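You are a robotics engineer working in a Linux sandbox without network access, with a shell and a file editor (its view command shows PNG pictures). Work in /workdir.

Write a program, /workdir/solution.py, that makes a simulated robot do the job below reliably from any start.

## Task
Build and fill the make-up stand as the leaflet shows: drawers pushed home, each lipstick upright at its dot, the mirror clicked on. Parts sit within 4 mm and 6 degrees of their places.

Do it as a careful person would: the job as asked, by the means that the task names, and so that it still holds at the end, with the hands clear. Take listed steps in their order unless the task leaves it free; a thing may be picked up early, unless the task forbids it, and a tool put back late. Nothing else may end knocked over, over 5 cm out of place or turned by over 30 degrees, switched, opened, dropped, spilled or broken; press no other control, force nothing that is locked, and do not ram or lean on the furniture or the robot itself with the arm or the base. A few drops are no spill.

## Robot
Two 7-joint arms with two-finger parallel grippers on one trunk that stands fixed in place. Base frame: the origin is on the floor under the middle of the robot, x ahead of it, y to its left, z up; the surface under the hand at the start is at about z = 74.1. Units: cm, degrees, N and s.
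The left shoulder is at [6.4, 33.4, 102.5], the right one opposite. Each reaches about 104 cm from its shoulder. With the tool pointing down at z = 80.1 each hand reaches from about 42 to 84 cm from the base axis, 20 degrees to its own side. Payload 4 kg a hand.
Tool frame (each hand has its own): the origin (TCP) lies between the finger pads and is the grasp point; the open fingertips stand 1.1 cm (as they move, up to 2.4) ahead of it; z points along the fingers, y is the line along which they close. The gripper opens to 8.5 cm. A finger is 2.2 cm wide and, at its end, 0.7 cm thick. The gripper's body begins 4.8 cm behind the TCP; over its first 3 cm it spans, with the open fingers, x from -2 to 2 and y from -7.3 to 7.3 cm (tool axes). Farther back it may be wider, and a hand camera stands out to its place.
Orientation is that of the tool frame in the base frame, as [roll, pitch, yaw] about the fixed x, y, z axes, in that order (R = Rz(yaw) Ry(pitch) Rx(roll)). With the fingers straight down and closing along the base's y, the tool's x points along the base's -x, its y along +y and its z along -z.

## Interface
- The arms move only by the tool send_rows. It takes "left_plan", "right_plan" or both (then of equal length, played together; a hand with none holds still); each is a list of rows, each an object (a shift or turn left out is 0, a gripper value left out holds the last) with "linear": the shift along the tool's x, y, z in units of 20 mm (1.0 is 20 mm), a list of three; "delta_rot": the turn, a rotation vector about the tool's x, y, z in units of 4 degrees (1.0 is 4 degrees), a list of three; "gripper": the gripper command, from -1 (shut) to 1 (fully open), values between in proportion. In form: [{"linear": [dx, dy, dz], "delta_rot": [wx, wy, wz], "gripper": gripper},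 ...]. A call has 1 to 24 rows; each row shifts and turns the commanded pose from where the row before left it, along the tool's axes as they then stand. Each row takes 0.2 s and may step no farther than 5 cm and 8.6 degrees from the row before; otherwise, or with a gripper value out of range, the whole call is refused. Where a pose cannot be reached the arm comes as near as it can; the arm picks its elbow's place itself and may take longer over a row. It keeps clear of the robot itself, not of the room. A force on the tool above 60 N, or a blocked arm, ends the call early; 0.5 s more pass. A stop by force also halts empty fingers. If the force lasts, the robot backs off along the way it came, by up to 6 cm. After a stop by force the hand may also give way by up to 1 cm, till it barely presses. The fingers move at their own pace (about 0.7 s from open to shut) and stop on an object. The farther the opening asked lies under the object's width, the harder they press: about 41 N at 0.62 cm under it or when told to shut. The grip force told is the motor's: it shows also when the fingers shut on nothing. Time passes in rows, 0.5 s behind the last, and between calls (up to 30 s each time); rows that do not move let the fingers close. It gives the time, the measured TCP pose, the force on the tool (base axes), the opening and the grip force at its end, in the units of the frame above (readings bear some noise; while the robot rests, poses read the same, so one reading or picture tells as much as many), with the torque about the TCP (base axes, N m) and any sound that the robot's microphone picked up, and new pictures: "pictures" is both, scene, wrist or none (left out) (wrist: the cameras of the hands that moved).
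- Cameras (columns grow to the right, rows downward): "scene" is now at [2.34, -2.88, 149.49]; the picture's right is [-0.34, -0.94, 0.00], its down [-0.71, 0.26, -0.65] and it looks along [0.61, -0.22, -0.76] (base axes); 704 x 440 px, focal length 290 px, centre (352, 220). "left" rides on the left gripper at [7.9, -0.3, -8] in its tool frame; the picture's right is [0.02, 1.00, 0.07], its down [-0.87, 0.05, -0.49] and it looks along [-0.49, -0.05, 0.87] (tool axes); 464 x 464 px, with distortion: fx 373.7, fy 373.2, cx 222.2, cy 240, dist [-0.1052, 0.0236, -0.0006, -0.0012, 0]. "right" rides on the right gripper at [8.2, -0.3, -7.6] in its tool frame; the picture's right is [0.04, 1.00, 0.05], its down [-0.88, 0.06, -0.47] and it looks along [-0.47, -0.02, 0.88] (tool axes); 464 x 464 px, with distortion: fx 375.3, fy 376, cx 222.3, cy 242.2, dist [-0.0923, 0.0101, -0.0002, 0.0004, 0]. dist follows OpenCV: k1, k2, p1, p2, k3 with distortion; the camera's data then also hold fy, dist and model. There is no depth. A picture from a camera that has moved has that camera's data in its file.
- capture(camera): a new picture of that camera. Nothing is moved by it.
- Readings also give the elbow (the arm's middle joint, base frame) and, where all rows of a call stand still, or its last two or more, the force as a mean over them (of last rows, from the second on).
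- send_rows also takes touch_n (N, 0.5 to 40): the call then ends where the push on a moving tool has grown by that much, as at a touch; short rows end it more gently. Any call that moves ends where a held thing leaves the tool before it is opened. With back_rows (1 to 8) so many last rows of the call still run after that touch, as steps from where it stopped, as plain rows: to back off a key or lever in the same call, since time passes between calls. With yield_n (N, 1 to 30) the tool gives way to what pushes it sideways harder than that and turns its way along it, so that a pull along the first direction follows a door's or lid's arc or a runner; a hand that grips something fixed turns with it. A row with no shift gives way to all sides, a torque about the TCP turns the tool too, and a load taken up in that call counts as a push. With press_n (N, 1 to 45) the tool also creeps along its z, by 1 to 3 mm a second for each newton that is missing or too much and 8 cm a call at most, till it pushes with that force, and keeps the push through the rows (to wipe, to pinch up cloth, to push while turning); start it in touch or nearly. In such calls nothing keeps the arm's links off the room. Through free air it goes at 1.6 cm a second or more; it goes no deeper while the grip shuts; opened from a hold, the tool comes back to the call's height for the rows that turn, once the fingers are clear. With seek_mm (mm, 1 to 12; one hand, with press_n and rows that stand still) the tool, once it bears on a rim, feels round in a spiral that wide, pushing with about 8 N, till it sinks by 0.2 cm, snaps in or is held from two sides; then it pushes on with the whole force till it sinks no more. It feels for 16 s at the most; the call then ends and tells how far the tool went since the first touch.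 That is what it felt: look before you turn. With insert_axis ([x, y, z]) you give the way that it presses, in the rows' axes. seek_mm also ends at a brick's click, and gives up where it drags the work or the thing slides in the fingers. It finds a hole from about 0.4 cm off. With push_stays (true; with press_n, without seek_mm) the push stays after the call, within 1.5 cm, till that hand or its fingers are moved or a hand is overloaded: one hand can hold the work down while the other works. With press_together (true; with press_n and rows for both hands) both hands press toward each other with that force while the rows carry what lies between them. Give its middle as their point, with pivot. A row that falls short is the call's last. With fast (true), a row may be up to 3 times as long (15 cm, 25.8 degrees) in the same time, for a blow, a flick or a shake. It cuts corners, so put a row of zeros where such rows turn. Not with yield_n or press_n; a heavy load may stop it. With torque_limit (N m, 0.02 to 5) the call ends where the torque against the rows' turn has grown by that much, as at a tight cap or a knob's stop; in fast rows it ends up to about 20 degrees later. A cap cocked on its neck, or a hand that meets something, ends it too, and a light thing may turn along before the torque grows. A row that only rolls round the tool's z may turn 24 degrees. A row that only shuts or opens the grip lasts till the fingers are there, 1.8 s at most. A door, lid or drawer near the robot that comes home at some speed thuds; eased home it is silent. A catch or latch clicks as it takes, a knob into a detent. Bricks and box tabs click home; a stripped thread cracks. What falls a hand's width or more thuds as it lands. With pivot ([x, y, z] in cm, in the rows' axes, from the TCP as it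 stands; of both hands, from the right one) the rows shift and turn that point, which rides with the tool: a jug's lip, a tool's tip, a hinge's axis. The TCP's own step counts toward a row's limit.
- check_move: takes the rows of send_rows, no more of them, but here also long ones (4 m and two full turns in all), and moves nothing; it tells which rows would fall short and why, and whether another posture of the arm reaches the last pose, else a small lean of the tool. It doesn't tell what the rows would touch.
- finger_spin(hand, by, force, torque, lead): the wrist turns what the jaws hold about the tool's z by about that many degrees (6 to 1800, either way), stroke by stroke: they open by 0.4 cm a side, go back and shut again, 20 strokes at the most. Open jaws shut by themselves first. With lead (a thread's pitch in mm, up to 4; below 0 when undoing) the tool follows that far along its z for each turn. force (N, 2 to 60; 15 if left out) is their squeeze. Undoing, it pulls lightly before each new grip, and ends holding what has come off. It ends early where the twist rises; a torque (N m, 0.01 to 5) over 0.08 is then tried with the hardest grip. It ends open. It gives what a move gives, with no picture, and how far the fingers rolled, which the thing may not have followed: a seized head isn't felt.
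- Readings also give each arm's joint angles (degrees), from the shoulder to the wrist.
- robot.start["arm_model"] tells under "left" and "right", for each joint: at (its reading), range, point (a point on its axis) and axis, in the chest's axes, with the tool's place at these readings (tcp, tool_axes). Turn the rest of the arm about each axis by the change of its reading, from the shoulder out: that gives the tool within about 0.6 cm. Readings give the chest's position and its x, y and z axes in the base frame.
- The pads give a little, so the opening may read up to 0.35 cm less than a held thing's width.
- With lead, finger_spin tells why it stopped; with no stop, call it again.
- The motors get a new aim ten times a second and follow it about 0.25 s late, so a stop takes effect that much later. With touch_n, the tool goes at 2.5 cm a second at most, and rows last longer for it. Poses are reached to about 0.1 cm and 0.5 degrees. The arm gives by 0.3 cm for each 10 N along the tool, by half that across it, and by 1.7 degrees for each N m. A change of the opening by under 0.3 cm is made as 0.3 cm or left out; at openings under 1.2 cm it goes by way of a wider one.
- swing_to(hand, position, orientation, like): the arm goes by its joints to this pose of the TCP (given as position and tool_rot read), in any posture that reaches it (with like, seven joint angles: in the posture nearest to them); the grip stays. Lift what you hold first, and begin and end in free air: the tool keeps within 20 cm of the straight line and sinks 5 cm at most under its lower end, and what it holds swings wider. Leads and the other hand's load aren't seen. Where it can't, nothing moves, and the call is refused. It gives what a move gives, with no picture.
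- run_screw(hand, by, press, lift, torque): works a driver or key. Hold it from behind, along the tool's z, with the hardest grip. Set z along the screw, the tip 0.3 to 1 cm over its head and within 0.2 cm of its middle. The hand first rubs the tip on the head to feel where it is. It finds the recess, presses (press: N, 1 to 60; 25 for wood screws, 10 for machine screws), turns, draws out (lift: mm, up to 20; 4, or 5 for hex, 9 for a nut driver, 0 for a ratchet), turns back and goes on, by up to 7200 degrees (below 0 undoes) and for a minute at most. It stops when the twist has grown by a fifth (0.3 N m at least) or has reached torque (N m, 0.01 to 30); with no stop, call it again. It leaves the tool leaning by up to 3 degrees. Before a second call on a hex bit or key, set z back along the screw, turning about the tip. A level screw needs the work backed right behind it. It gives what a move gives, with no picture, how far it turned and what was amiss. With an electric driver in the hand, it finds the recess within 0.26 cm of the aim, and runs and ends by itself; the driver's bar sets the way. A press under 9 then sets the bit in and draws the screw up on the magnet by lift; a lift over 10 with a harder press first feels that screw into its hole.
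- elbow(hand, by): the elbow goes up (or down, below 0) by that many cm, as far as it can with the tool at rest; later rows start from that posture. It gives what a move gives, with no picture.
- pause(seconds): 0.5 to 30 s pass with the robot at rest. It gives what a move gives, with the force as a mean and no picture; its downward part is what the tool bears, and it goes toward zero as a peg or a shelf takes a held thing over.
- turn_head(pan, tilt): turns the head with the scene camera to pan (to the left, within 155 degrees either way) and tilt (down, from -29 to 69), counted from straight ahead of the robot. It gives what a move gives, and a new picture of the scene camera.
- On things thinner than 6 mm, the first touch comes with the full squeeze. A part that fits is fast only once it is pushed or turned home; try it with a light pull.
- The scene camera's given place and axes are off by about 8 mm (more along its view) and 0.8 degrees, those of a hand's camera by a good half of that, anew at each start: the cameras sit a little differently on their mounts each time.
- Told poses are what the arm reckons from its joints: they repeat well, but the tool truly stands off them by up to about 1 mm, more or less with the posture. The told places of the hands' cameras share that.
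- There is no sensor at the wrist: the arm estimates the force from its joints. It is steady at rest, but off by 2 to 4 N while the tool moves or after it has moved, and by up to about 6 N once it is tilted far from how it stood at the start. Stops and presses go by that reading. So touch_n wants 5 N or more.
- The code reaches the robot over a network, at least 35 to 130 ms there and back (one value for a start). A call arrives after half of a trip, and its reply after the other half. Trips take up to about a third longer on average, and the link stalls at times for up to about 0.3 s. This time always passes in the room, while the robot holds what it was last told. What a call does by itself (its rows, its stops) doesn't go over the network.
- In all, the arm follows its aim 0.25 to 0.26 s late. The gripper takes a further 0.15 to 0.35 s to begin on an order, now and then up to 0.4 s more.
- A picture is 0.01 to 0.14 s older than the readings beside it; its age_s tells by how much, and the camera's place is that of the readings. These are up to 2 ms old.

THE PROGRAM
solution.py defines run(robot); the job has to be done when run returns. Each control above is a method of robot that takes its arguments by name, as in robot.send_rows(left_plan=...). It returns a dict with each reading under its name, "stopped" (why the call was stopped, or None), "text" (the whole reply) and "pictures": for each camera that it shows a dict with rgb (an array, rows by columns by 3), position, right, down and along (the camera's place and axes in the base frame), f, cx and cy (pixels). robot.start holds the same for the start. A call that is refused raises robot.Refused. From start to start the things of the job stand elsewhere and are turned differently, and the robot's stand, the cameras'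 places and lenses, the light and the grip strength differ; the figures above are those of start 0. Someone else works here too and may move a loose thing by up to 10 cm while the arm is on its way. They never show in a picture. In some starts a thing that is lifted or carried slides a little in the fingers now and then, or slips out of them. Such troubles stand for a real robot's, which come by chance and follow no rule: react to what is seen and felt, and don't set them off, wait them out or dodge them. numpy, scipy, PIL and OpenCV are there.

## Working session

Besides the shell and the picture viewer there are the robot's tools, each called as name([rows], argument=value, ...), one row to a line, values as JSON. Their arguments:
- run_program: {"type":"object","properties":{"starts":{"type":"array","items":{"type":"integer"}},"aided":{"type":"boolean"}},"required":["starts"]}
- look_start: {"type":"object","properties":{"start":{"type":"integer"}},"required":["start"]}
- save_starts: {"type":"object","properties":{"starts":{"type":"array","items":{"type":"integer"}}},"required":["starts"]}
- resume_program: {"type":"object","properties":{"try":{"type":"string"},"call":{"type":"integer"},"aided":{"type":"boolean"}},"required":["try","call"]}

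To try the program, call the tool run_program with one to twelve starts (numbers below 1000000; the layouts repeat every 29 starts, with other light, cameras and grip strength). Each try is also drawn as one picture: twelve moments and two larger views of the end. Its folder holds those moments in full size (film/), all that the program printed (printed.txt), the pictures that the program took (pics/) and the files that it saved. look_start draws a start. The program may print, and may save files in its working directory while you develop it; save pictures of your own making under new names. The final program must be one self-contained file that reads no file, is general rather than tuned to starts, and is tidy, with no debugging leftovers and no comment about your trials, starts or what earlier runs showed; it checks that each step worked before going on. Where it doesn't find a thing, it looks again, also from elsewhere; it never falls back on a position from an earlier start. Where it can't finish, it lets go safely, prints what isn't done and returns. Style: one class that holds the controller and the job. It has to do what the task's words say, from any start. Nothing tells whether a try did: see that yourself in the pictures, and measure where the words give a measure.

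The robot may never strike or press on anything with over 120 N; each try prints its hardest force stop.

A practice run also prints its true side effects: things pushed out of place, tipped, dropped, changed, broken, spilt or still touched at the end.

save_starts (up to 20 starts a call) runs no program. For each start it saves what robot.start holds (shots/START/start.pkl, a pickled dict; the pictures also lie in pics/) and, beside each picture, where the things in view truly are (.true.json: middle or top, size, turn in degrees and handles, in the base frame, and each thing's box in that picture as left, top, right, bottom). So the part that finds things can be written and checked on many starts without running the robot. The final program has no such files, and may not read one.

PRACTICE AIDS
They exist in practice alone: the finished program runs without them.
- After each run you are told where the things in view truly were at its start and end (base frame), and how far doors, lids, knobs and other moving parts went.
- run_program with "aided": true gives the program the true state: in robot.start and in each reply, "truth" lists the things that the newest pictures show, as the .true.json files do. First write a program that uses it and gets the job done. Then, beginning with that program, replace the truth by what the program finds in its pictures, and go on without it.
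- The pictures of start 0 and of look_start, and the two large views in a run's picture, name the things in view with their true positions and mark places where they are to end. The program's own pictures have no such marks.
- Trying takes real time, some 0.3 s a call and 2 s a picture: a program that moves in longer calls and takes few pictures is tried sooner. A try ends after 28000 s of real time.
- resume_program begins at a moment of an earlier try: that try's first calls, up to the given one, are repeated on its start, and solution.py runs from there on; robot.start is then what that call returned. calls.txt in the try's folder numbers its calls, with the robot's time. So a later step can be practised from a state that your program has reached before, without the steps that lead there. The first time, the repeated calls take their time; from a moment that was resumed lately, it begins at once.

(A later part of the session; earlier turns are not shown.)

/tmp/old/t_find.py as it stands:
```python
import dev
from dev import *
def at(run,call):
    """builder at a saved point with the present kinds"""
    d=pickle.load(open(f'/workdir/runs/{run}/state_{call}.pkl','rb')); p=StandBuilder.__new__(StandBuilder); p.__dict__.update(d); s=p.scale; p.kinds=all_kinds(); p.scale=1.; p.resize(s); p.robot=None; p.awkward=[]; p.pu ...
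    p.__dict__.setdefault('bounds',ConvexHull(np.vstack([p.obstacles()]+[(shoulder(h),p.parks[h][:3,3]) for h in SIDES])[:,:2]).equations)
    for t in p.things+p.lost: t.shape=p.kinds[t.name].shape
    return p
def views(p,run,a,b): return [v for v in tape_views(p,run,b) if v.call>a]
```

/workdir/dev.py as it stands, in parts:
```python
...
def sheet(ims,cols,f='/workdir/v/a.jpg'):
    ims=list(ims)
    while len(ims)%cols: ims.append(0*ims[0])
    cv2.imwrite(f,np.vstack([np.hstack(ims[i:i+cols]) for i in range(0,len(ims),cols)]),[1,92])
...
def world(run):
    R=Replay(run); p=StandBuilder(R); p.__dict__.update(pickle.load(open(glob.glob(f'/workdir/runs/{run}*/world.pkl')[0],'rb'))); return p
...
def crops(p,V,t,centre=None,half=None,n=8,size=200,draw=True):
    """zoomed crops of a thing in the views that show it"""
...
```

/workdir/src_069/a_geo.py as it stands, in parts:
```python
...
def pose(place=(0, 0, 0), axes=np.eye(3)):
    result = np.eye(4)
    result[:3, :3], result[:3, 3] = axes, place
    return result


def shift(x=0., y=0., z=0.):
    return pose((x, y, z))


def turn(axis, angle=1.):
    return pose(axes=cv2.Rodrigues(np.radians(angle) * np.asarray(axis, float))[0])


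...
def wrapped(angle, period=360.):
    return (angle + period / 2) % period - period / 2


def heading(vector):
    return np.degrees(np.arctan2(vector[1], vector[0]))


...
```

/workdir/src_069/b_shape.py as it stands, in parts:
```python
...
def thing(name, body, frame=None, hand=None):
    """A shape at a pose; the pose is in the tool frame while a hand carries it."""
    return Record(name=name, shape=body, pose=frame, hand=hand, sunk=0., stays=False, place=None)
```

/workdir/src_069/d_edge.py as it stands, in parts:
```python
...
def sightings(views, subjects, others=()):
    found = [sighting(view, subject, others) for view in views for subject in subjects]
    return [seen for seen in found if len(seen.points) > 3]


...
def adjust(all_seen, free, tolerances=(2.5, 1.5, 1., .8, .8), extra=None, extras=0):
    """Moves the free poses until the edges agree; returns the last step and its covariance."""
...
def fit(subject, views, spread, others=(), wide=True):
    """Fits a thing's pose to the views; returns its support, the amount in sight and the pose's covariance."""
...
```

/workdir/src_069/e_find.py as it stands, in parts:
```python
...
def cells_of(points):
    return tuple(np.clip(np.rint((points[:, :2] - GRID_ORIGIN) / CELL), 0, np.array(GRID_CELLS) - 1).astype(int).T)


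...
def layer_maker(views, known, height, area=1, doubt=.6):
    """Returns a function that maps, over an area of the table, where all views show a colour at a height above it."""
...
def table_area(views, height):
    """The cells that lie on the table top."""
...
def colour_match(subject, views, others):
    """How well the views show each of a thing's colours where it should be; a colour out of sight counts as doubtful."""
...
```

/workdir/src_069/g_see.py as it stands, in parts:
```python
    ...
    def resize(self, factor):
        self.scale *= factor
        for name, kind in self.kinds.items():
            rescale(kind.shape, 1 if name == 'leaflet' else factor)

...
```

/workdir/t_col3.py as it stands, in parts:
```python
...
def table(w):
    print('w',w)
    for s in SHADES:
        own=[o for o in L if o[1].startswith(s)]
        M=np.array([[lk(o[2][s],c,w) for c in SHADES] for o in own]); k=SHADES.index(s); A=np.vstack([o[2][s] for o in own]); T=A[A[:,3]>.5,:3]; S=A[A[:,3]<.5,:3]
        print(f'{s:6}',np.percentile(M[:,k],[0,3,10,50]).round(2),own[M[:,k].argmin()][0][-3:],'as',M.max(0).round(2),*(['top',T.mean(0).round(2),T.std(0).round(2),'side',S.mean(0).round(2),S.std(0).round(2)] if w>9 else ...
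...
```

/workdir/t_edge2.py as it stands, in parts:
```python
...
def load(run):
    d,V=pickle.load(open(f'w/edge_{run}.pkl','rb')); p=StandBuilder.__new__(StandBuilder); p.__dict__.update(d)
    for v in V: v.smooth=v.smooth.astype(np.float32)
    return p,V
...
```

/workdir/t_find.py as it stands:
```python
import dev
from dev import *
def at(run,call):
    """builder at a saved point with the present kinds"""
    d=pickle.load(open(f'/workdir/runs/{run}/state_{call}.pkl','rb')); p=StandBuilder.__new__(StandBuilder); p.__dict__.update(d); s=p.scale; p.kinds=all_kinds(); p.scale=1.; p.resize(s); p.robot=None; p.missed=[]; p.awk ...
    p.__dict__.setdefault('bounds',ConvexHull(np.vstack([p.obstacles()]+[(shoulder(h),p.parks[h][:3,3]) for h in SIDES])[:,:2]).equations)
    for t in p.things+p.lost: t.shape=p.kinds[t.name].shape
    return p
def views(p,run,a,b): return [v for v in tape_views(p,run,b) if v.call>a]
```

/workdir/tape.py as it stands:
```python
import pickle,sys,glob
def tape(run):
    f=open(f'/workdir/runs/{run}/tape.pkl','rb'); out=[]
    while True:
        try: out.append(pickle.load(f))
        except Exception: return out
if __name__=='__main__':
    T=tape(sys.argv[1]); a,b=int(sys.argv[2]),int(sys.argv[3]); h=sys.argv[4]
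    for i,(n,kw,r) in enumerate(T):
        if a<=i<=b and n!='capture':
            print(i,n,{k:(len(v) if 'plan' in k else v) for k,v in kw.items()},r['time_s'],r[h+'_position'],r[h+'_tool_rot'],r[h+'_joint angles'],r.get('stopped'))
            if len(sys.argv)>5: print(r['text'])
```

```bash
cd /workdir && cat src/c_parts.py; cat t_post5.py
```

```text
# ---------------------------------------------------------------- the parts
# Each part's frame lies at the middle of its foot, as the part sits in the stand: x along the stand, y to its rear.
# The sizes are nominal; the kit's true scale is measured in the pictures.

SLOTS = (-11.8, 0., 11.8)
HOLES = (-9., -5.4, -1.8, 1.8, 5.4, 9.)
CUPS = {'powder brush': (-10., 10.), 'shadow brush': (-5.6, 5.6)}
BAYS = (-5.9, 5.9)
FOOTPRINT = np.array([(-13.2, 13.2), (-7.5, 7.5)])
FORECOURT = np.array([(-11.3, 11.3), (-21.6, -7.5)])  # where the drawers are led in
ROUND = 24  # the number of ways round in which a round part is tried
DEEP_GRIP = 2.7  # how low an upright is held to slide the base by it
PANELS = ('upright', 'back panel')
SHADES = ('ruby', 'rose', 'coral', 'plum', 'cocoa', 'onyx')
SLOT_Y, GROOVE_Y, DRAWER_Y, HOLE_Y, DOT_Y, CUP_Y = .1, 6.55, .2, .1, -1.68, 5.2
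BASE_TOP, TAB, STOREY, DECK_TOP, HOLE_FLOOR, HOLDER_TOP, CUP_TOP, POST_TOP, PIN = 1.4, .8, 5.8, .9, 1.3, 2.9, 3.7, 7., 1.25


def base_items():
    items = box(13.2, 7.5, (.22, BASE_TOP), 'wood') + box(12.4, 6.7, (0, .22), '', False)
    return items + rim(0, GROOVE_Y, BASE_TOP, 12.05, .335) + sum((rim(x, SLOT_Y, BASE_TOP, .44, 2.55) for x in SLOTS), [])


def upright_items():
    items = [item for item in box(.4, 6, (TAB, TAB + STOREY), 'wood') if item[0] == 'solid' or abs(item[1][1]) > 2.5]
    return items + [item for item in box(.38, 2.48, (.05, 7.3), 'wood')
                    if item[0] == 'solid' or not TAB < item[1][2] < TAB + STOREY]


def deck_items():
    items = box(13.2, (-6.6, 7.4), (0, DECK_TOP), 'wood') + box(10.8, (-2.4, 1.8), (DECK_TOP, HOLDER_TOP), 'white')
    items += box(1.18, (CUP_Y - 1.18, CUP_Y + 1.18), (DECK_TOP, CUP_TOP), 'brass') + rim(0, CUP_Y, CUP_TOP, .64, .64)
    for x in SLOTS[::2]:
        items += rim(x, 0, DECK_TOP, .44, 2.55)
    for x in HOLES:
        items += ring((x, HOLE_Y, HOLDER_TOP), 1.) + ring((x, DOT_Y, HOLDER_TOP), .47)
    for x in sum(CUPS.values(), ()):
        items += rod(x, CUP_Y, (DECK_TOP, CUP_TOP), .9, 'brass')
    return items


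def drawer_items():
    items = [item for item in box(5.35, 6, (0, 5.45), 'pink') if item[0] == 'edge'] + rim(0, 0, 5.45, 4.96, 5.61)
    for side in (-1, 1):
        items += box((4.96 * side, 5.35 * side), 6, (0, 5.45), 'pink', False)
        items += box(5.35, (5.61 * side, 6 * side), (0, 5.45), 'pink', False)
    return items + box(5.35, 6, (0, .4), 'pink', False) + box(.75, (-7.95, -6), (2.05, 4.1), 'brass')


def lipstick_items(shade):
    items = rod(0, 0, (0, 2.55), .94, 'brass') + rod(0, 0, (2.55, 7.1), .94, shade)
    return items + ring(.05 * Z, .92) + ring(2.55 * Z, .94) + ring(7.08 * Z, .92)


def brush_items(handle, head, heights, radii):
    items = rod(0, 0, (0, 7.5), .6, handle) + rod(0, 0, (7.5, 9.5), .6, 'brass') + ring(.05 * Z, .58) + ring(7.5 * Z, .6)
    for low, high, radius in zip(heights, heights[1:], radii):
        items += rod(0, 0, (low, high), radius, head, False)
    return items


def mirror_items():
    disc = shift(z=5.65) @ turn(X, 90)
    items = [('solid', disc, np.array([4, 4, .42]), True, 'brass'), ('solid', disc, np.array([3.7, 3.7, .6]), True, '')]
    for radius, y in ((4, -.42), (4, .42), (3.7, -.6), (3.7, .6)):
        items += ring((0, y, 5.65), radius, (X, Z))
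    return items + rod(0, 0, (0, 1.7), .86, 'brass') + ring(.05 * Z, .84)


def leaflet_items():
    """The board, with the wooden patches of its two boldest drawings."""
    patches = ((6.1, 18.4), (1.7, 3.5)), ((6.1, 18.4), (5.4, 7.7)), ((-5, -1), (2.4, 4))
    return box(20.9, (0, .2), (0, 29.7), '') + sum((box(xs, (-.06, 0), zs, 'wood', False) for xs, zs in patches), [])


def grips(width, closing, xs, ys, zs, cost=0., leans=range(-60, 61, 10), reach=1.):
    """Ways to hold a part: the fingers close along an axis, lean about it and reach so far past one of the points."""
    return [Record(width=width, closing=closing, point=np.array(point, float), lean=lean, flip=flip, reach=reach,
                   cost=cost + .6 * norm(np.abs(point) - np.abs([xs[0], ys[0], zs[0]])),
                   axes=aligning(Y, closing) @ turn(Y, lean) @ FINGERS_DOWN @ turn(Z, flip))
            for point in itertools.product(xs, ys, zs) for flip in (0, 180) for lean in leans]


def low_grips(width, closing, xs, ys, zs, height, downs=(-90, 90)):
    """Grips for a fallen part, whose points lie at that height above the table; at the leans in downs the tool points down."""
    return [grip for down in downs for tilt in (0, -15, 15, -30, 30) for slope in [np.radians(abs(tilt))]
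            for grip in grips(width, closing, xs, ys, zs, 8 + .15 * abs(tilt) / height, [down + tilt],
                              (.95 * height - .14 - 1.1 * np.sin(slope)) / np.cos(slope))]


def tipped(axis, *angles):
    return [turn(axis, angle) for angle in angles]


PUSHES = grips(0, X, [0], [-13], [3.5], leans=range(-30, 61, 15)) + grips(0, Y, [0], [-13], [3], 2, range(-45, 46, 15))


def all_kinds():
    """Each kind of thing: how many ways round it looks the same, its grips, the depth of its seat, the ways in which it
    may fall, and how high it stands at first and how deep in its holder."""
    def kind(items, symmetry, holds=(), depth=0., falls=tipped(X, 25, 50, 72, 90, 108), stance=pose(), sunk=0.):
        return Record(shape=shape(items), symmetry=symmetry, stance=stance, sunk=sunk, depth=depth, falls=falls,
                      turns=np.array([turn(Z, 360 * i / symmetry) for i in range(symmetry)]),
                      grips=[grip for grip in holds if symmetry == 1 or grip.closing[2] or not grip.flip])

    raised, cup, leaning = shift(z=.38), CUP_TOP - DECK_TOP, (0, 18, 36, 54, 72, 90)
    upright = (grips(.8, X, [0], [0, -2, 2, -4.6, 4.6], [5.2, 6.2]) + grips(.8, X, [0], [0], [6.95], 4)
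               + grips(.8, X, [0], [0], [DEEP_GRIP], 8) + grips(.8, X, [0], [0], [7.7], 30)
               + grips(.8, X, [0], [-5.5, 5.5, -6.2, 6.2], [5.2], 12) + grips(4.96, Y, [-.8, .8], [0], [7.3], 20, [0], .37)
               + low_grips(STOREY, Z, [0], [-4.2, 4.2], [TAB + STOREY / 2], .4))
    panel = grips(.6, Y, [-2.5, 2.5, -5, 5, -8, 8], [0], [4.4, 5.5]) + low_grips(6.47, Z, [0, -4, 4, -8, 8], [0], [3.27], .3, [0])
    finely = range(-65, 66, 5)
    deck = (grips(4.2, Y, [0], [-.3], [2.3]) + grips(4.2, Y, [0], [-.3], [2.7], 4, finely)
            + grips(4.2, Y, [-2.8, 2.8], [-.3], [2.3, 2.7], 28, finely) + grips(4.2, Y, [-7, 7], [-.3], [2.3, 2.7], 56)
            + grips(2.36, X, [0], [CUP_Y], [2.7, 3.1], 40, finely))
    drawer = (grips(.39, Y, [-2.4, 2.4], [-5.8], [4]) + grips(.39, Y, [0], [5.8], [4], 3)
              + grips(.39, X, [-5.15, 5.15], [-3.5], [4], 9) + grips(1.5, X, [0], [-7.4, -7.9], [3.1], 6, range(-30, 211, 15))
              + grips(2.05, Z, [0], [-7.4], [3.08], 9, range(-90, 91, 30)))
    brush = grips(1.2, Y, [0], [0], [7, 6, 8, 4.5]) + low_grips(1.2, Y, [0], [0], [7, 3.5], .6)
    post = grips(1.2, Y, [0], [0], [5.4]) + low_grips(1.2, Y, [0], [0], [5.4, 2], .6)
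    mirror = grips(1.2, Y, [0], [0], [6.7]) + low_grips(1.72, X, [0], [0], [.2], .86)
    lipstick = (grips(1.88, Y, [0], [0], [5.3]) + low_grips(1.88, Y, [0], [0], [5.3, 1.8], .94)
                + grips(7.1, Z, [0, -.4, .4], [0], [3.55], 24, [0], .3) + grips(1.88, Y, [0], [0], [3.5], 16, (-105, -90, -75, 75, 90, 105), .35))
    return {
        'base': kind(base_items(), 1, falls=()),
        'upright': kind(upright_items(), 2, upright, TAB, tipped(Y, *leaning) + [turn(X, 28) @ turn(Y, 90)], raised, 1.2),
        'back panel': kind(box(12, .3, (.03, 6.5), 'white'), 2, panel, TAB,
                           tipped(X, *leaning) + [turn(Y, 20) @ turn(X, 90)], raised),
        'deck': kind(deck_items(), 1, deck, TAB, ()),
        'drawer': kind(drawer_items(), 1, drawer, falls=tipped(X, -90, -15, 15, 180) + tipped(Y, -90, -15, 15, 90)),
        'powder brush': kind(brush_items('ebony', 'sable', (9.5, 10.6, 12.8, 13.4), (.9, 1.3, .9)),
                             ROUND, brush, cup, stance=raised, sunk=2.3),
        'shadow brush': kind(brush_items('teal', 'cream', (9.5, 11.1, 11.8), (.55, .35)), ROUND, brush, cup, stance=raised, sunk=2.3),
        'post': kind(box(.6, .6, (0, POST_TOP), 'gold') + rod(0, 0, (POST_TOP, POST_TOP + PIN), .29, 'gold'),
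                     4, post, cup, stance=raised, sunk=2.3),
        'mirror': kind(mirror_items(), 2, mirror, PIN, tipped(X, 20, 45, 70, 90, 105), shift(z=.9)),
        'leaflet': kind(leaflet_items(), 1, falls=(), stance=turn(X, -30)),
        **{shade + ' lipstick': kind(lipstick_items(shade), ROUND, lipstick, HOLDER_TOP - HOLE_FLOOR) for shade in SHADES}}


def resting(body, turned):
    """The pose in which a shape, so turned, lies on the floor of its frame."""
    corners = apply(turned, body.corners)
    return shift(*-apply(turned, body.centre)[:2], -corners[..., 2].min()) @ turned


def seat_of(place):
    return place.host.part.pose @ place.seat


def fingertip(opening):
    """How far the fingertips stand ahead of the TCP."""
    return np.sqrt(5.749 ** 2 - (opening / 2 - .57) ** 2) - 3.3


@functools.lru_cache(maxsize=None)
def hand_shape(opening, skin=False):
    gap, tip = opening / 2, fingertip(opening)
    boxes = [(2, 6.3 + gap / 4, (-9.8, -4.75)), ((-5.4, -3), 1.5, (-12.3, -8.2)),
             ((6.4, 9.9), 1.7, (-11.6, -7.6)), ((3, 8), 1.7, (-14, -10.5)), ((3.8, 7.6), 4.7, (-17, -14))]
    items = rod(0, 0, (-14, -8.5), 3.9, '', False) + rod(0, 0, (-36, -14), 4.9, '', False)
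    for side in (-1, 1):
        def span(inner, outer):
            return side * inner, side * min(outer, 7.4)

        boxes += [(1.1, span(gap, gap + .7), (tip - 3.75, tip)), (.8, span(gap + .1, gap + 1.25), (tip - 4.2, tip - .65)),
                  (1.35, span(gap + .1, gap + 3), (tip - 5.8, tip - 4.2)),
                  (1.95, span(gap + .1, gap + 1.4), (tip - 5.8, tip - 4.4)),
                  (1.95, span(.7 * gap + .2, gap + 4.4), (-4.75, tip - 5.6))]
        for x, y in ((1.103, .156), (1.103, .664), (-1.088, .005)):
            items += line((x, side * (gap + y), tip - 3.4), (x, side * (gap + y), tip - .5), step=.2)
        items += line((-.7, side * gap, tip + .01), (.7, side * gap, tip + .01), step=.15)
        for x, z in ((1.06, tip - .272), (1.1, tip - 3.732)):
            items += line((x, side * (gap + .18), z), (x, side * (gap + .6), z), step=.05)
    return shape(items + sum((box(*limits, '', False) for limits in boxes), []), skin)
from dev import *
C=pickle.load(open('w/cands0.pkl','rb'))+pickle.load(open('w/cands1.pkl','rb'))
def cl(T,m,s): return np.exp(-.5*np.minimum((T-m)**2@np.array(s)**-2.,50))
def ev(m,s,w):
    R={}
    for case,d,e,T in C:
        c=cl(T,m,s); sc=e*np.r_[.2,c/(c+w*cl(T,*COLOURS['dark'])+cl(T,*COLOURS['table'])+.02)].mean()
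        r=R.setdefault(case,[0,0]); 
        if d<1.3: r[0]=max(r[0],sc)
        elif d>2.5: r[1]=max(r[1],sc)
    S=np.array([v for k,v in R.items() if k[:2]!='re']); 
    print(m,s,w,'true',np.percentile(S[:,0],[0,10,50]).round(2),'false',np.percentile(S[:,1],[50,90,100]).round(2),'margin',(S[:,0]-S[:,1]).min().round(2),'re',[np.round(v,2).tolist() for k,v in R.items() if k[:2]=='re'])
ev(*COLOURS['brass'],0)
for m,s in (((.33,.78,-.3),(.18,.36,.5)),((.33,.78,-.3),(.18,.3,.5)),((.35,.85,-.35),(.2,.36,.5)),((.35,.9,-.35),(.2,.42,.5))):
    for w in (0,.1,.3,1): ev(m,s,w)
```

```bash
cd /workdir && cat dev.py; cat > t_post6.py <<'E'
from t_find import *
import glob,os
dev.log=lambda *a:0
# where the post stands against the brushes in all earlier surveys
for f in sorted(glob.glob('runs/06[0-9]_start*/world.pkl')):
    d=pickle.load(open(f,'rb'))
    br=[t for t in d['things'] if 'brush' in t.name]; po=[t for t in d['things'] if t.name=='post'][0]
    P=np.array([t.pose[:2,3] for t in br]); c=P.mean(0); u=np.linalg.svd(P-c)[2][0]
    q=po.pose[:2,3]-c
    if q@u<0:u=-u
    v=np.array([-u[1],u[0]]); s=d['scale']
    o=np.argsort((P-c)@u)
    print(f[5:-10],round(s,3),((P-c)@u)[o].round(1)/1,[br[i].name[0] for i in o],'post',round(q@u/s,2),round(q@v/s,2),'yaw',round(wrapped(heading(po.pose[:3,0])-heading(np.r_[u,0]),90),1))
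E
python t_post6.py
```

```text
import glob,pickle,time,sys
for _f in sorted(glob.glob('/workdir/src/[a-e]_*.py')): exec(compile(open(_f).read(),_f,'exec'))
open('/tmp/cls.py','w').write(''.join(open(f).read() for f in sorted(glob.glob('/workdir/src/[f-m]_*.py'))))
for _f in ('/tmp/cls.py','/workdir/src/z_log.py'): exec(compile(open(_f).read(),_f,'exec'))
def wire(im,view,body,F,k=1,col=(0,255,255)):
    C=camera_of(view)
    for P in apply(F,body.corners):
        if apply(inverse(C),P)[:,2].min()>1: cv2.polylines(im,[cv2.convexHull((project(view,C,P)*k).astype(np.int32))],True,col,1,cv2.LINE_AA)
def sheet(ims,cols,f='/workdir/v/a.jpg'):
    ims=list(ims)
    while len(ims)%cols: ims.append(0*ims[0])
    cv2.imwrite(f,np.vstack([np.hstack(ims[i:i+cols]) for i in range(0,len(ims),cols)]),[1,92])
def ray(v,u):
    K=np.array([[v.focal[0],0,v.centre[0]],[0,v.focal[1],v.centre[1]],[0,0,1]])
    x=cv2.undistortPoints(np.array([[u]],float),K,np.array(v.lens,float))[0,0];C=camera_of(v);return C[:3,3],unit(C[:3,:3]@np.r_[x,1])
def plan_map(p,extra=()):
    im=cv2.cvtColor(np.uint8(p.table*110),8)
    def put(P,col):
        c=np.clip(np.rint((P[:,:2]-GRID_ORIGIN)/CELL).astype(int),0,np.array(GRID_CELLS)-1); im[c[:,0],c[:,1]]=col
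    put(p.holders,(0,0,255))
    for t in p.things: put(apply(p.where(t),t.shape.skin),{'post':(0,255,0),'mirror':(255,0,255)}.get(t.name,(0,255,255)))
    for P,col in extra: put(P,col)
    return im[::-1,::-1].copy()
from tape import tape
class Replay:
    """plays back a recorded run; raises EOFError where the calls differ"""
    class Refused(Exception): pass
    def __init__(self,run):
        self.T=tape(run); self.i=0; self.start=self.dec(self.T[0][2])
    def dec(self,r): return dict(r,pictures={k:dict(p,rgb=cv2.imdecode(p['rgb'],1)) for k,p in r['pictures'].items()})
    def __getattr__(self,name):
        def call(**kw):
            self.i+=1; LOG.calls=self.i
            if self.i>=len(self.T) or self.T[self.i][0]!=name: raise EOFError((self.i,name))
            return self.dec(self.T[self.i][2])
        return call
def tape_views(p,run,upto=9999):
    """all views of a run, made for builder p"""
    R=Replay(run); out=[]; keep=p.state,p.robot; p.robot=R
    for i,(n,kw,r) in enumerate(R.T[:upto+1]):
        if n=='capture': R.i=i-1; v=p.picture(kw['camera']); v.call=i; out.append(v)
        else: p.state=r
    p.state,p.robot=keep; return out
def world(run):
    R=Replay(run); p=StandBuilder(R); p.__dict__.update(pickle.load(open(glob.glob(f'/workdir/runs/{run}*/world.pkl')[0],'rb'))); return p
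def old_world(i):
    import vt
    D=vt.survey(i,'010' if i in (9,25) else '011'); p=StandBuilder(Record(start=D[0])); p.__dict__.update(pickle.load(open(f'/workdir/w/{i}.pkl','rb'))); V=[]
    for s in D[1:]:
        p.state=s; p.robot.capture=lambda camera: p.state; V+=[p.picture(h) for h in SIDES]
    return p,V
def crops(p,V,t,centre=None,half=None,n=8,size=200,draw=True):
    """zoomed crops of a thing in the views that show it"""
    c=apply(placed(t,V[0]),t.shape.centre if centre is None else centre); half=half or t.shape.radius*1.1; out=[]
    for v in sorted(V,key=lambda v:norm(v.told[:3,3]-c)):
        if t.hand: c=apply(placed(t,v),t.shape.centre if centre is None else centre)
        C=camera_of(v,t)
        if inside(v,project(v,C,c)) and visible(v,c[None],[])[0] or t.hand:
            u=project(v,C,c); r=half*v.focal[0]/norm(C[:3,3]-c); k=size/2/r
            M=np.array([[k,0,size/2-k*u[0]],[0,k,size/2-k*u[1]]]); im=cv2.warpAffine(np.uint8(255*(v.rgb[:,:,::-1]/255)**.8),M,(size,size),flags=cv2.INTER_CUBIC)
            for s in sightings([v],[t],p.things) if draw else ():
                match(s,1.)
                for q,o,w in zip(s.pixels,s.offsets,s.strength): cv2.circle(im,tuple(np.rint((M@np.r_[q,1])*8).astype(int).tolist()),8,(0,255,0) if abs(o)<1.2 and w>.4 else (0,0,255),-1,cv2.LINE_AA,3)
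            out.append(im)
    return (out+[np.zeros((size,size,3),np.uint8)]*n)[:n]
def offline(i,run):
    p=StandBuilder(Replay(run)); p.__dict__.update(pickle.load(open(f'/workdir/w/{i}.pkl','rb'))); return p,tape_views(p,run,60)
def ready(f):
    """a builder from a saved world, with the present kinds, as after the survey"""
    d=pickle.load(open(f,'rb')); p=StandBuilder.__new__(StandBuilder); p.__dict__.update(d); s=p.scale; p.kinds=all_kinds(); p.scale=1.; p.resize(s)
    p.things=[t for t in p.things if t]
    for t in p.things: t.shape=p.kinds[t.name].shape
    p.holders=p.holders[KDTree([item.pose[:2, 3] for item in p.things if p.kinds[item.name].stance[2, 3]]).query(p.holders[:,:2])[0] < 6]
    p.stand=[]; p.pushes=[]; p.awkward=[]; p.way=p.plan=None; p.lost=[]; p.heard=''; p.dots_read=False
    for t in p.things: t.stays=False; t.place=None
    if 'margins' not in d:
        patch=cv2.fillConvexPoly(0*p.table,cv2.convexHull(np.int32(cells_of(p.obstacles(p.loose('leaflet')))).T[:,::-1].copy()),1); p.margins=CELL*cv2.distanceTransform(patch|p.table&cv2.dilate(patch,np.ones((70,70))),cv2.DIST_L2,3)
    p.size_grips(); p.stand=[p.base]; p.places=[]; p.lay_out_places(); p.settled=False; return p
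def draw_plan(p,way=(),k=3.2):
    im=np.zeros((int(75*k),int(150*k),3),np.uint8); px=lambda P:np.int32(np.c_[(80-P[:,1])*k,(105-P[:,0])*k])
    for u in px(GRID_ORIGIN+CELL*np.argwhere(p.margins>0)): cv2.circle(im,tuple(u.tolist()),1,(60,60,60),-1)
    for t,P in p.floor_plan():
        for u in px(P): cv2.circle(im,tuple(u.tolist()),1,(0,0,255) if not t else (255,150,255) if p.movable(t) else (0,200,200),-1)
    for F,col in zip([p.base.pose]+list(way[-1:]),((255,255,255),(0,255,0))):
        for A in (FOOTPRINT,FORECOURT): cv2.polylines(im,[px(apply(F,np.array([(A[0,i],A[1,j],0) for i,j in ((0,0),(0,1),(1,1),(1,0))])*p.scale))],True,col,2 if A is FOOTPRINT else 1)
    for h in SIDES: cv2.circle(im,tuple(px(shoulder(h)[None])[0].tolist()),int(70*k),(255,120,0))
    return im
def load_fits(run):
    out=[]
    with open(glob.glob(f'/workdir/runs/{run.rstrip("/")}/fits.pkl')[0],'rb') as f:
        while True:
            try: out.append(pickle.load(f))
            except EOFError: return out
_K={}
def revive(d):
    """(builder-like record, views, items) of a saved fit, with the present shapes"""
    if d['scale'] not in _K:
        _K[d['scale']]=all_kinds()
        for n,k in _K[d['scale']].items(): rescale(k.shape,1 if n=='leaflet' else d['scale'])
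    p=StandBuilder.__new__(StandBuilder); p.kinds=_K[d['scale']]; p.scale=d['scale']; p.height=d['height']; p.things=[]
    for n,F,h,s in d['things']: t=thing(n,p.kinds[n].shape,F,h); t.sunk=s; p.things.append(t)
    V=[]
    for v in d['views']:
        v=Record(**vars(v)); v.rgb=cv2.imdecode(v.rgb,1); v.smooth=cv2.GaussianBlur(v.rgb.astype(np.float32),(0,0),.7); v.hands=[thing('hand',hand_shape(round(o,2)),pose(),h) for h,o in v.hands]; V.append(v)
    return p,V,[p.things[i] for i in d['items']]
def fit_at(run,call): return revive([d for d in load_fits(run) if d['call']==call][0])
060_start130 0.993 [-6.7 -2.3  2.2  6.7] ['p', 's', 'p', 's'] post 13.29 -0.08 yaw 8.8
060_start131 0.928 [-8.7 -2.7  1.5  9.9] ['s', 's', 'p', 'p'] post 6.13 0.0 yaw 9.9
060_start132 0.959 [-6.5 -2.2  2.2  6.5] ['p', 's', 'p', 's'] post 13.29 -0.04 yaw -0.2
060_start133 0.936 [-6.3 -2.1  2.1  6.3] ['p', 's', 'p', 's'] post 13.26 -0.03 yaw 0.7
060_start141 0.964 [-9.  -2.8  1.6 10.2] ['s', 's', 'p', 'p'] post 6.14 -0.03 yaw 24.3
060_start142 0.935 [-6.3 -2.1  2.1  6.3] ['p', 's', 'p', 's'] post 13.23 0.04 yaw -5.8
060_start154 0.974 [-8.2 -3.8  0.6 11.3] ['p', 's', 'p', 's'] post 5.11 0.01 yaw 9.9
060_start179 0.966 [-9.  -2.8  1.6 10.2] ['s', 's', 'p', 'p'] post 6.07 0.03 yaw -0.1
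061_start134 0.966 [-9.1 -2.8  1.6 10.3] ['s', 's', 'p', 'p'] post 6.11 0.02 yaw -6.3
061_start135 0.953 [-6.4 -2.1  2.1  6.4] ['p', 's', 'p', 's'] post 13.28 -0.14 yaw 15.5
061_start136 0.935 [-8.8 -2.7  1.5 10. ] ['s', 's', 'p', 'p'] post 6.09 0.01 yaw -13.0
061_start138 0.994 [-6.7 -2.2  2.2  6.7] ['p', 's', 'p', 's'] post 13.25 -0.01 yaw -13.4
061_start139 0.927 [-7.7 -3.6  0.5 10.8] ['p', 's', 'p', 's'] post 5.1 -0.01 yaw 5.0
061_start144 0.947 [-6.4 -2.2  2.1  6.4] ['p', 's', 'p', 's'] post 8.38 -0.7 yaw 9.4
061_start145 0.959 [-8.  -3.7  0.6 11.2] ['p', 's', 'p', 's'] post 5.2 -0.04 yaw 9.7
061_start147 0.981 [-6.6 -2.2  2.2  6.6] ['p', 's', 'p', 's'] post 13.28 -0.08 yaw -26.2
062_start144 0.947 [-6.4 -2.2  2.1  6.4] ['p', 's', 'p', 's'] post 13.31 0.01 yaw 1.0
062_start148 0.957 [-9.  -2.8  1.6 10.2] ['s', 's', 'p', 'p'] post 6.11 0.06 yaw -5.9
062_start149 0.975 [-6.6 -2.2  2.2  6.6] ['p', 's', 'p', 's'] post 13.27 -0.01 yaw 7.1
062_start151 0.994 [-6.7 -2.3  2.2  6.7] ['p', 's', 'p', 's'] post 13.24 0.02 yaw -5.8
062_start152 0.967 [-9.1 -2.8  1.6 10.3] ['s', 's', 'p', 'p'] post 6.1 0.02 yaw -12.9
062_start156 0.949 [-6.4 -2.1  2.1  6.4] ['p', 's', 'p', 's'] post 13.28 -0.02 yaw 3.5
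062_start157 0.979 [-6.6 -2.2  2.2  6.6] ['p', 's', 'p', 's'] post 13.33 -0.1 yaw 5.6
062_start158 0.988 [-6.7 -2.2  2.2  6.7] ['p', 's', 'p', 's'] post 13.28 -0.0 yaw -5.1
064_start152 0.967 [-9.1 -2.8  1.6 10.3] ['s', 's', 'p', 'p'] post 6.1 0.01 yaw -19.8
064_start157 0.978 [-6.6 -2.2  2.2  6.6] ['p', 's', 'p', 's'] post 13.31 -0.13 yaw 6.5
064_start158 0.988 [-6.7 -2.2  2.2  6.7] ['p', 's', 'p', 's'] post 13.3 -0.01 yaw -3.7
064_start159 0.992 [-6.7 -2.3  2.2  6.7] ['p', 's', 'p', 's'] post 13.23 0.04 yaw 6.2
064_start160 0.928 [-8.7 -2.7  1.5  9.9] ['s', 's', 'p', 'p'] post 6.13 -0.0 yaw 9.1
064_start161 0.961 [-6.5 -2.2  2.2  6.5] ['p', 's', 'p', 's'] post 13.27 0.06 yaw 4.2
064_start162 0.935 [-6.3 -2.1  2.1  6.3] ['p', 's', 'p', 's'] post 13.26 -0.01 yaw -22.5
064_start166 0.971 [-6.6 -2.2  2.2  6.6] ['p', 's', 'p', 's'] post 13.24 0.03 yaw -4.4
065_start160 0.928 [-8.7 -2.7  1.5  9.8] ['s', 's', 'p', 'p'] post 6.13 -0.0 yaw 9.4
065_start161 0.961 [-6.5 -2.2  2.2  6.5] ['p', 's', 'p', 's'] post 13.21 -0.0 yaw -0.2
065_start163 0.966 [-9.1 -2.8  1.6 10.3] ['s', 's', 'p', 'p'] post 6.13 0.04 yaw -8.4
065_start164 0.951 [-6.4 -2.2  2.1  6.4] ['p', 's', 'p', 's'] post 13.29 -0.12 yaw 8.6
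065_start165 0.936 [-8.8 -2.7  1.5 10. ] ['s', 's', 'p', 'p'] post 6.13 0.05 yaw 4.8
065_start167 0.993 [-6.7 -2.2  2.2  6.7] ['p', 's', 'p', 's'] post 13.28 -0.06 yaw -6.2
065_start168 0.928 [-7.8 -3.6  0.6 10.8] ['p', 's', 'p', 's'] post 5.14 -0.07 yaw 6.4
065_start169 0.923 [-6.2 -2.1  2.1  6.2] ['p', 's', 'p', 's'] post 13.28 -0.0 yaw -2.5
068_start170 0.964 [-9.  -2.7  1.5 10.2] ['s', 's', 'p', 'p'] post 6.08 -0.05 yaw -4.4
068_start171 0.934 [-6.3 -2.1  2.1  6.3] ['p', 's', 'p', 's'] post 13.26 -0.01 yaw -4.3
068_start172 0.942 [-7.9 -3.7  0.6 11. ] ['p', 's', 'p', 's'] post 5.11 -0.1 yaw -9.2
068_start173 0.949 [-6.4 -2.1  2.2  6.4] ['p', 's', 'p', 's'] post 13.24 0.06 yaw 6.6
068_start174 0.96 [-8.1 -3.7  0.6 11.2] ['p', 's', 'p', 's'] post 5.16 -0.05 yaw 22.5
068_start175 0.98 [-8.2 -3.8  0.6 11.4] ['p', 's', 'p', 's'] post 5.17 -0.04 yaw 15.7
068_start176 0.98 [-6.6 -2.2  2.2  6.6] ['p', 's', 'p', 's'] post 13.27 -0.0 yaw -7.3
068_start177 0.958 [-9.  -2.7  1.6 10.2] ['s', 's', 'p', 'p'] post 6.01 0.04 yaw -29.7
069_start171 0.933 [-6.3 -2.1  2.1  6.3] ['p', 's', 'p', 's'] post 13.25 -0.04 yaw -4.3
069_start183 0.974 [-8.2 -3.8  0.6 11.3] ['p', 's', 'p', 's'] post 5.16 0.01 yaw 16.4
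069_start188 0.995 [-6.7 -2.3  2.3  6.7] ['p', 's', 'p', 's'] post 13.33 0.0 yaw -4.6
069_start194 0.936 [-8.8 -2.7  1.5 10. ] ['s', 's', 'p', 'p'] post 6.12 0.04 yaw -1.9
069_start195 0.971 [-6.5 -2.2  2.2  6.5] ['s', 'p', 's', 'p'] post 93.48 -39.75 yaw -19.6
069_start199 0.962 [-9.  -2.8  1.6 10.3] ['s', 's', 'p', 'p'] post 6.11 -0.03 yaw -1.2
069_start200 0.933 [-6.3 -2.1  2.1  6.3] ['p', 's', 'p', 's'] post 13.28 0.02 yaw 1.4
069_start208 0.966 [-9.1 -2.7  1.6 10.2] ['s', 's', 'p', 'p'] post 6.12 0.0 yaw 7.7
```

```bash
cd /workdir && cat > t_post7.py <<'E'
from t_find import *
dev.log=lambda *a:0
run='069_start195'
p=at(run,121); V=views(p,run,0,121); print([v.call for v in V])
p.things=[t for t in p.things if t.name!='post']
br=[t for t in p.things if 'brush' in t.name]
P=np.array([t.pose[:3,3] for t in br]); c=P.mean(0); u=np.linalg.svd((P-c)*[1,1,0])[2][0]
ims=[]
for W in (V[:23],V):
  for sgn in (1,-1):
    q=c+sgn*13.27*p.scale*u
    for yaw in (-30,0,30):
        t=thing('post',p.kinds['post'].shape,shift(q[0],q[1],p.height+.38)@turn(Z,heading(u)+yaw)); t.sunk=2.3
        sp=np.array([.3,.3,.15,.5,.5,3])
        adjust(sightings(W,[t],p.things),[(t,sp*[1,1,1,1,1,4],t.pose)],(3,2))
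        r=fit(t,W,sp,p.things,wide=False)
        print(len(W),sgn,yaw,t.pose[:3,3].round(2),round(r.support,2),round(r.amount,1),round(colour_match(t,W,p.things),2))
    if W is V: ims+=crops(p,V,t,n=6)
sheet(ims,6)
E
python t_post7.py
```

```text
[3, 4, 6, 7, 9, 10, 12, 13, 15, 16, 18, 19, 21, 22, 28, 32, 33, 40, 44, 45, 48, 52, 56, 60, 61, 65, 66, 67, 74, 75, 77, 78, 80, 81, 83, 84, 86, 87, 89, 90, 94, 98, 105, 106, 108, 109, 111, 112, 114, 115, 117, 118, 120, 121]
23 1 -30 [59.5  -9.59 75.14] 0.1 165.5 0.16
23 1 0 [59.49 -9.57 75.13] 0.09 153.1 0.1
23 1 30 [59.57 -9.62 75.12] 0.08 165.6 0.15
23 -1 -30 [ 61.82 -35.16  75.11] 0.53 160.8 0.73
23 -1 0 [ 61.86 -35.17  75.08] 0.62 165.0 0.78
23 -1 30 [ 61.7  -35.09  75.14] 0.49 178.8 0.79
54 1 -30 [59.49 -9.56 75.15] 0.06 386.3 0.09
54 1 0 [59.54 -9.57 75.18] 0.06 390.9 0.07
54 1 30 [59.56 -9.53 75.1 ] 0.06 389.1 0.09
54 -1 -30 [ 61.8  -35.14  75.13] 0.53 388.4 0.74
54 -1 0 [ 61.84 -35.18  75.14] 0.6 386.3 0.8
54 -1 30 [ 61.7  -35.13  75.14] 0.49 426.8 0.76
```

View /workdir/v/a.jpg

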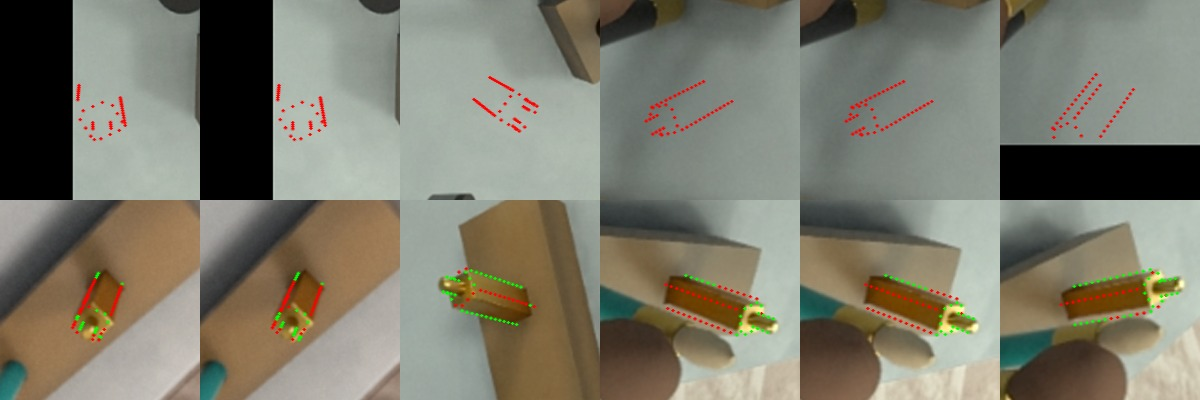

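```bash
cd /workdir && cat > t_post8.py <<'E'
from t_find import *
dev.log=lambda *a:0
run='069_start195'
p=at(run,121); V=views(p,run,0,60)
p.things=[t for t in p.things if t.name!='post']
T=table_area(V[:14],p.height); q=np.array([[61.86,-35.17,0]])
print(T[cells_of(q)],p.table[cells_of(q)])
layer=layer_maker(V,p.things,p.height,1)
ims=[]
for A in (T,layer('table',0),layer('gold',4.9),layer('gold',7)):
    im=cv2.cvtColor(np.uint8(np.clip(A*255,0,255)),8); c=cells_of(q); cv2.circle(im,(int(c[1][0]),int(c[0][0])),6,(0,0,255)); ims.append(cv2.resize(im[::-1,::-1],None,fx=1.4,fy=1.4))
sheet(ims,2)
E
python t_post8.py
```

```text
[1] [1]
```

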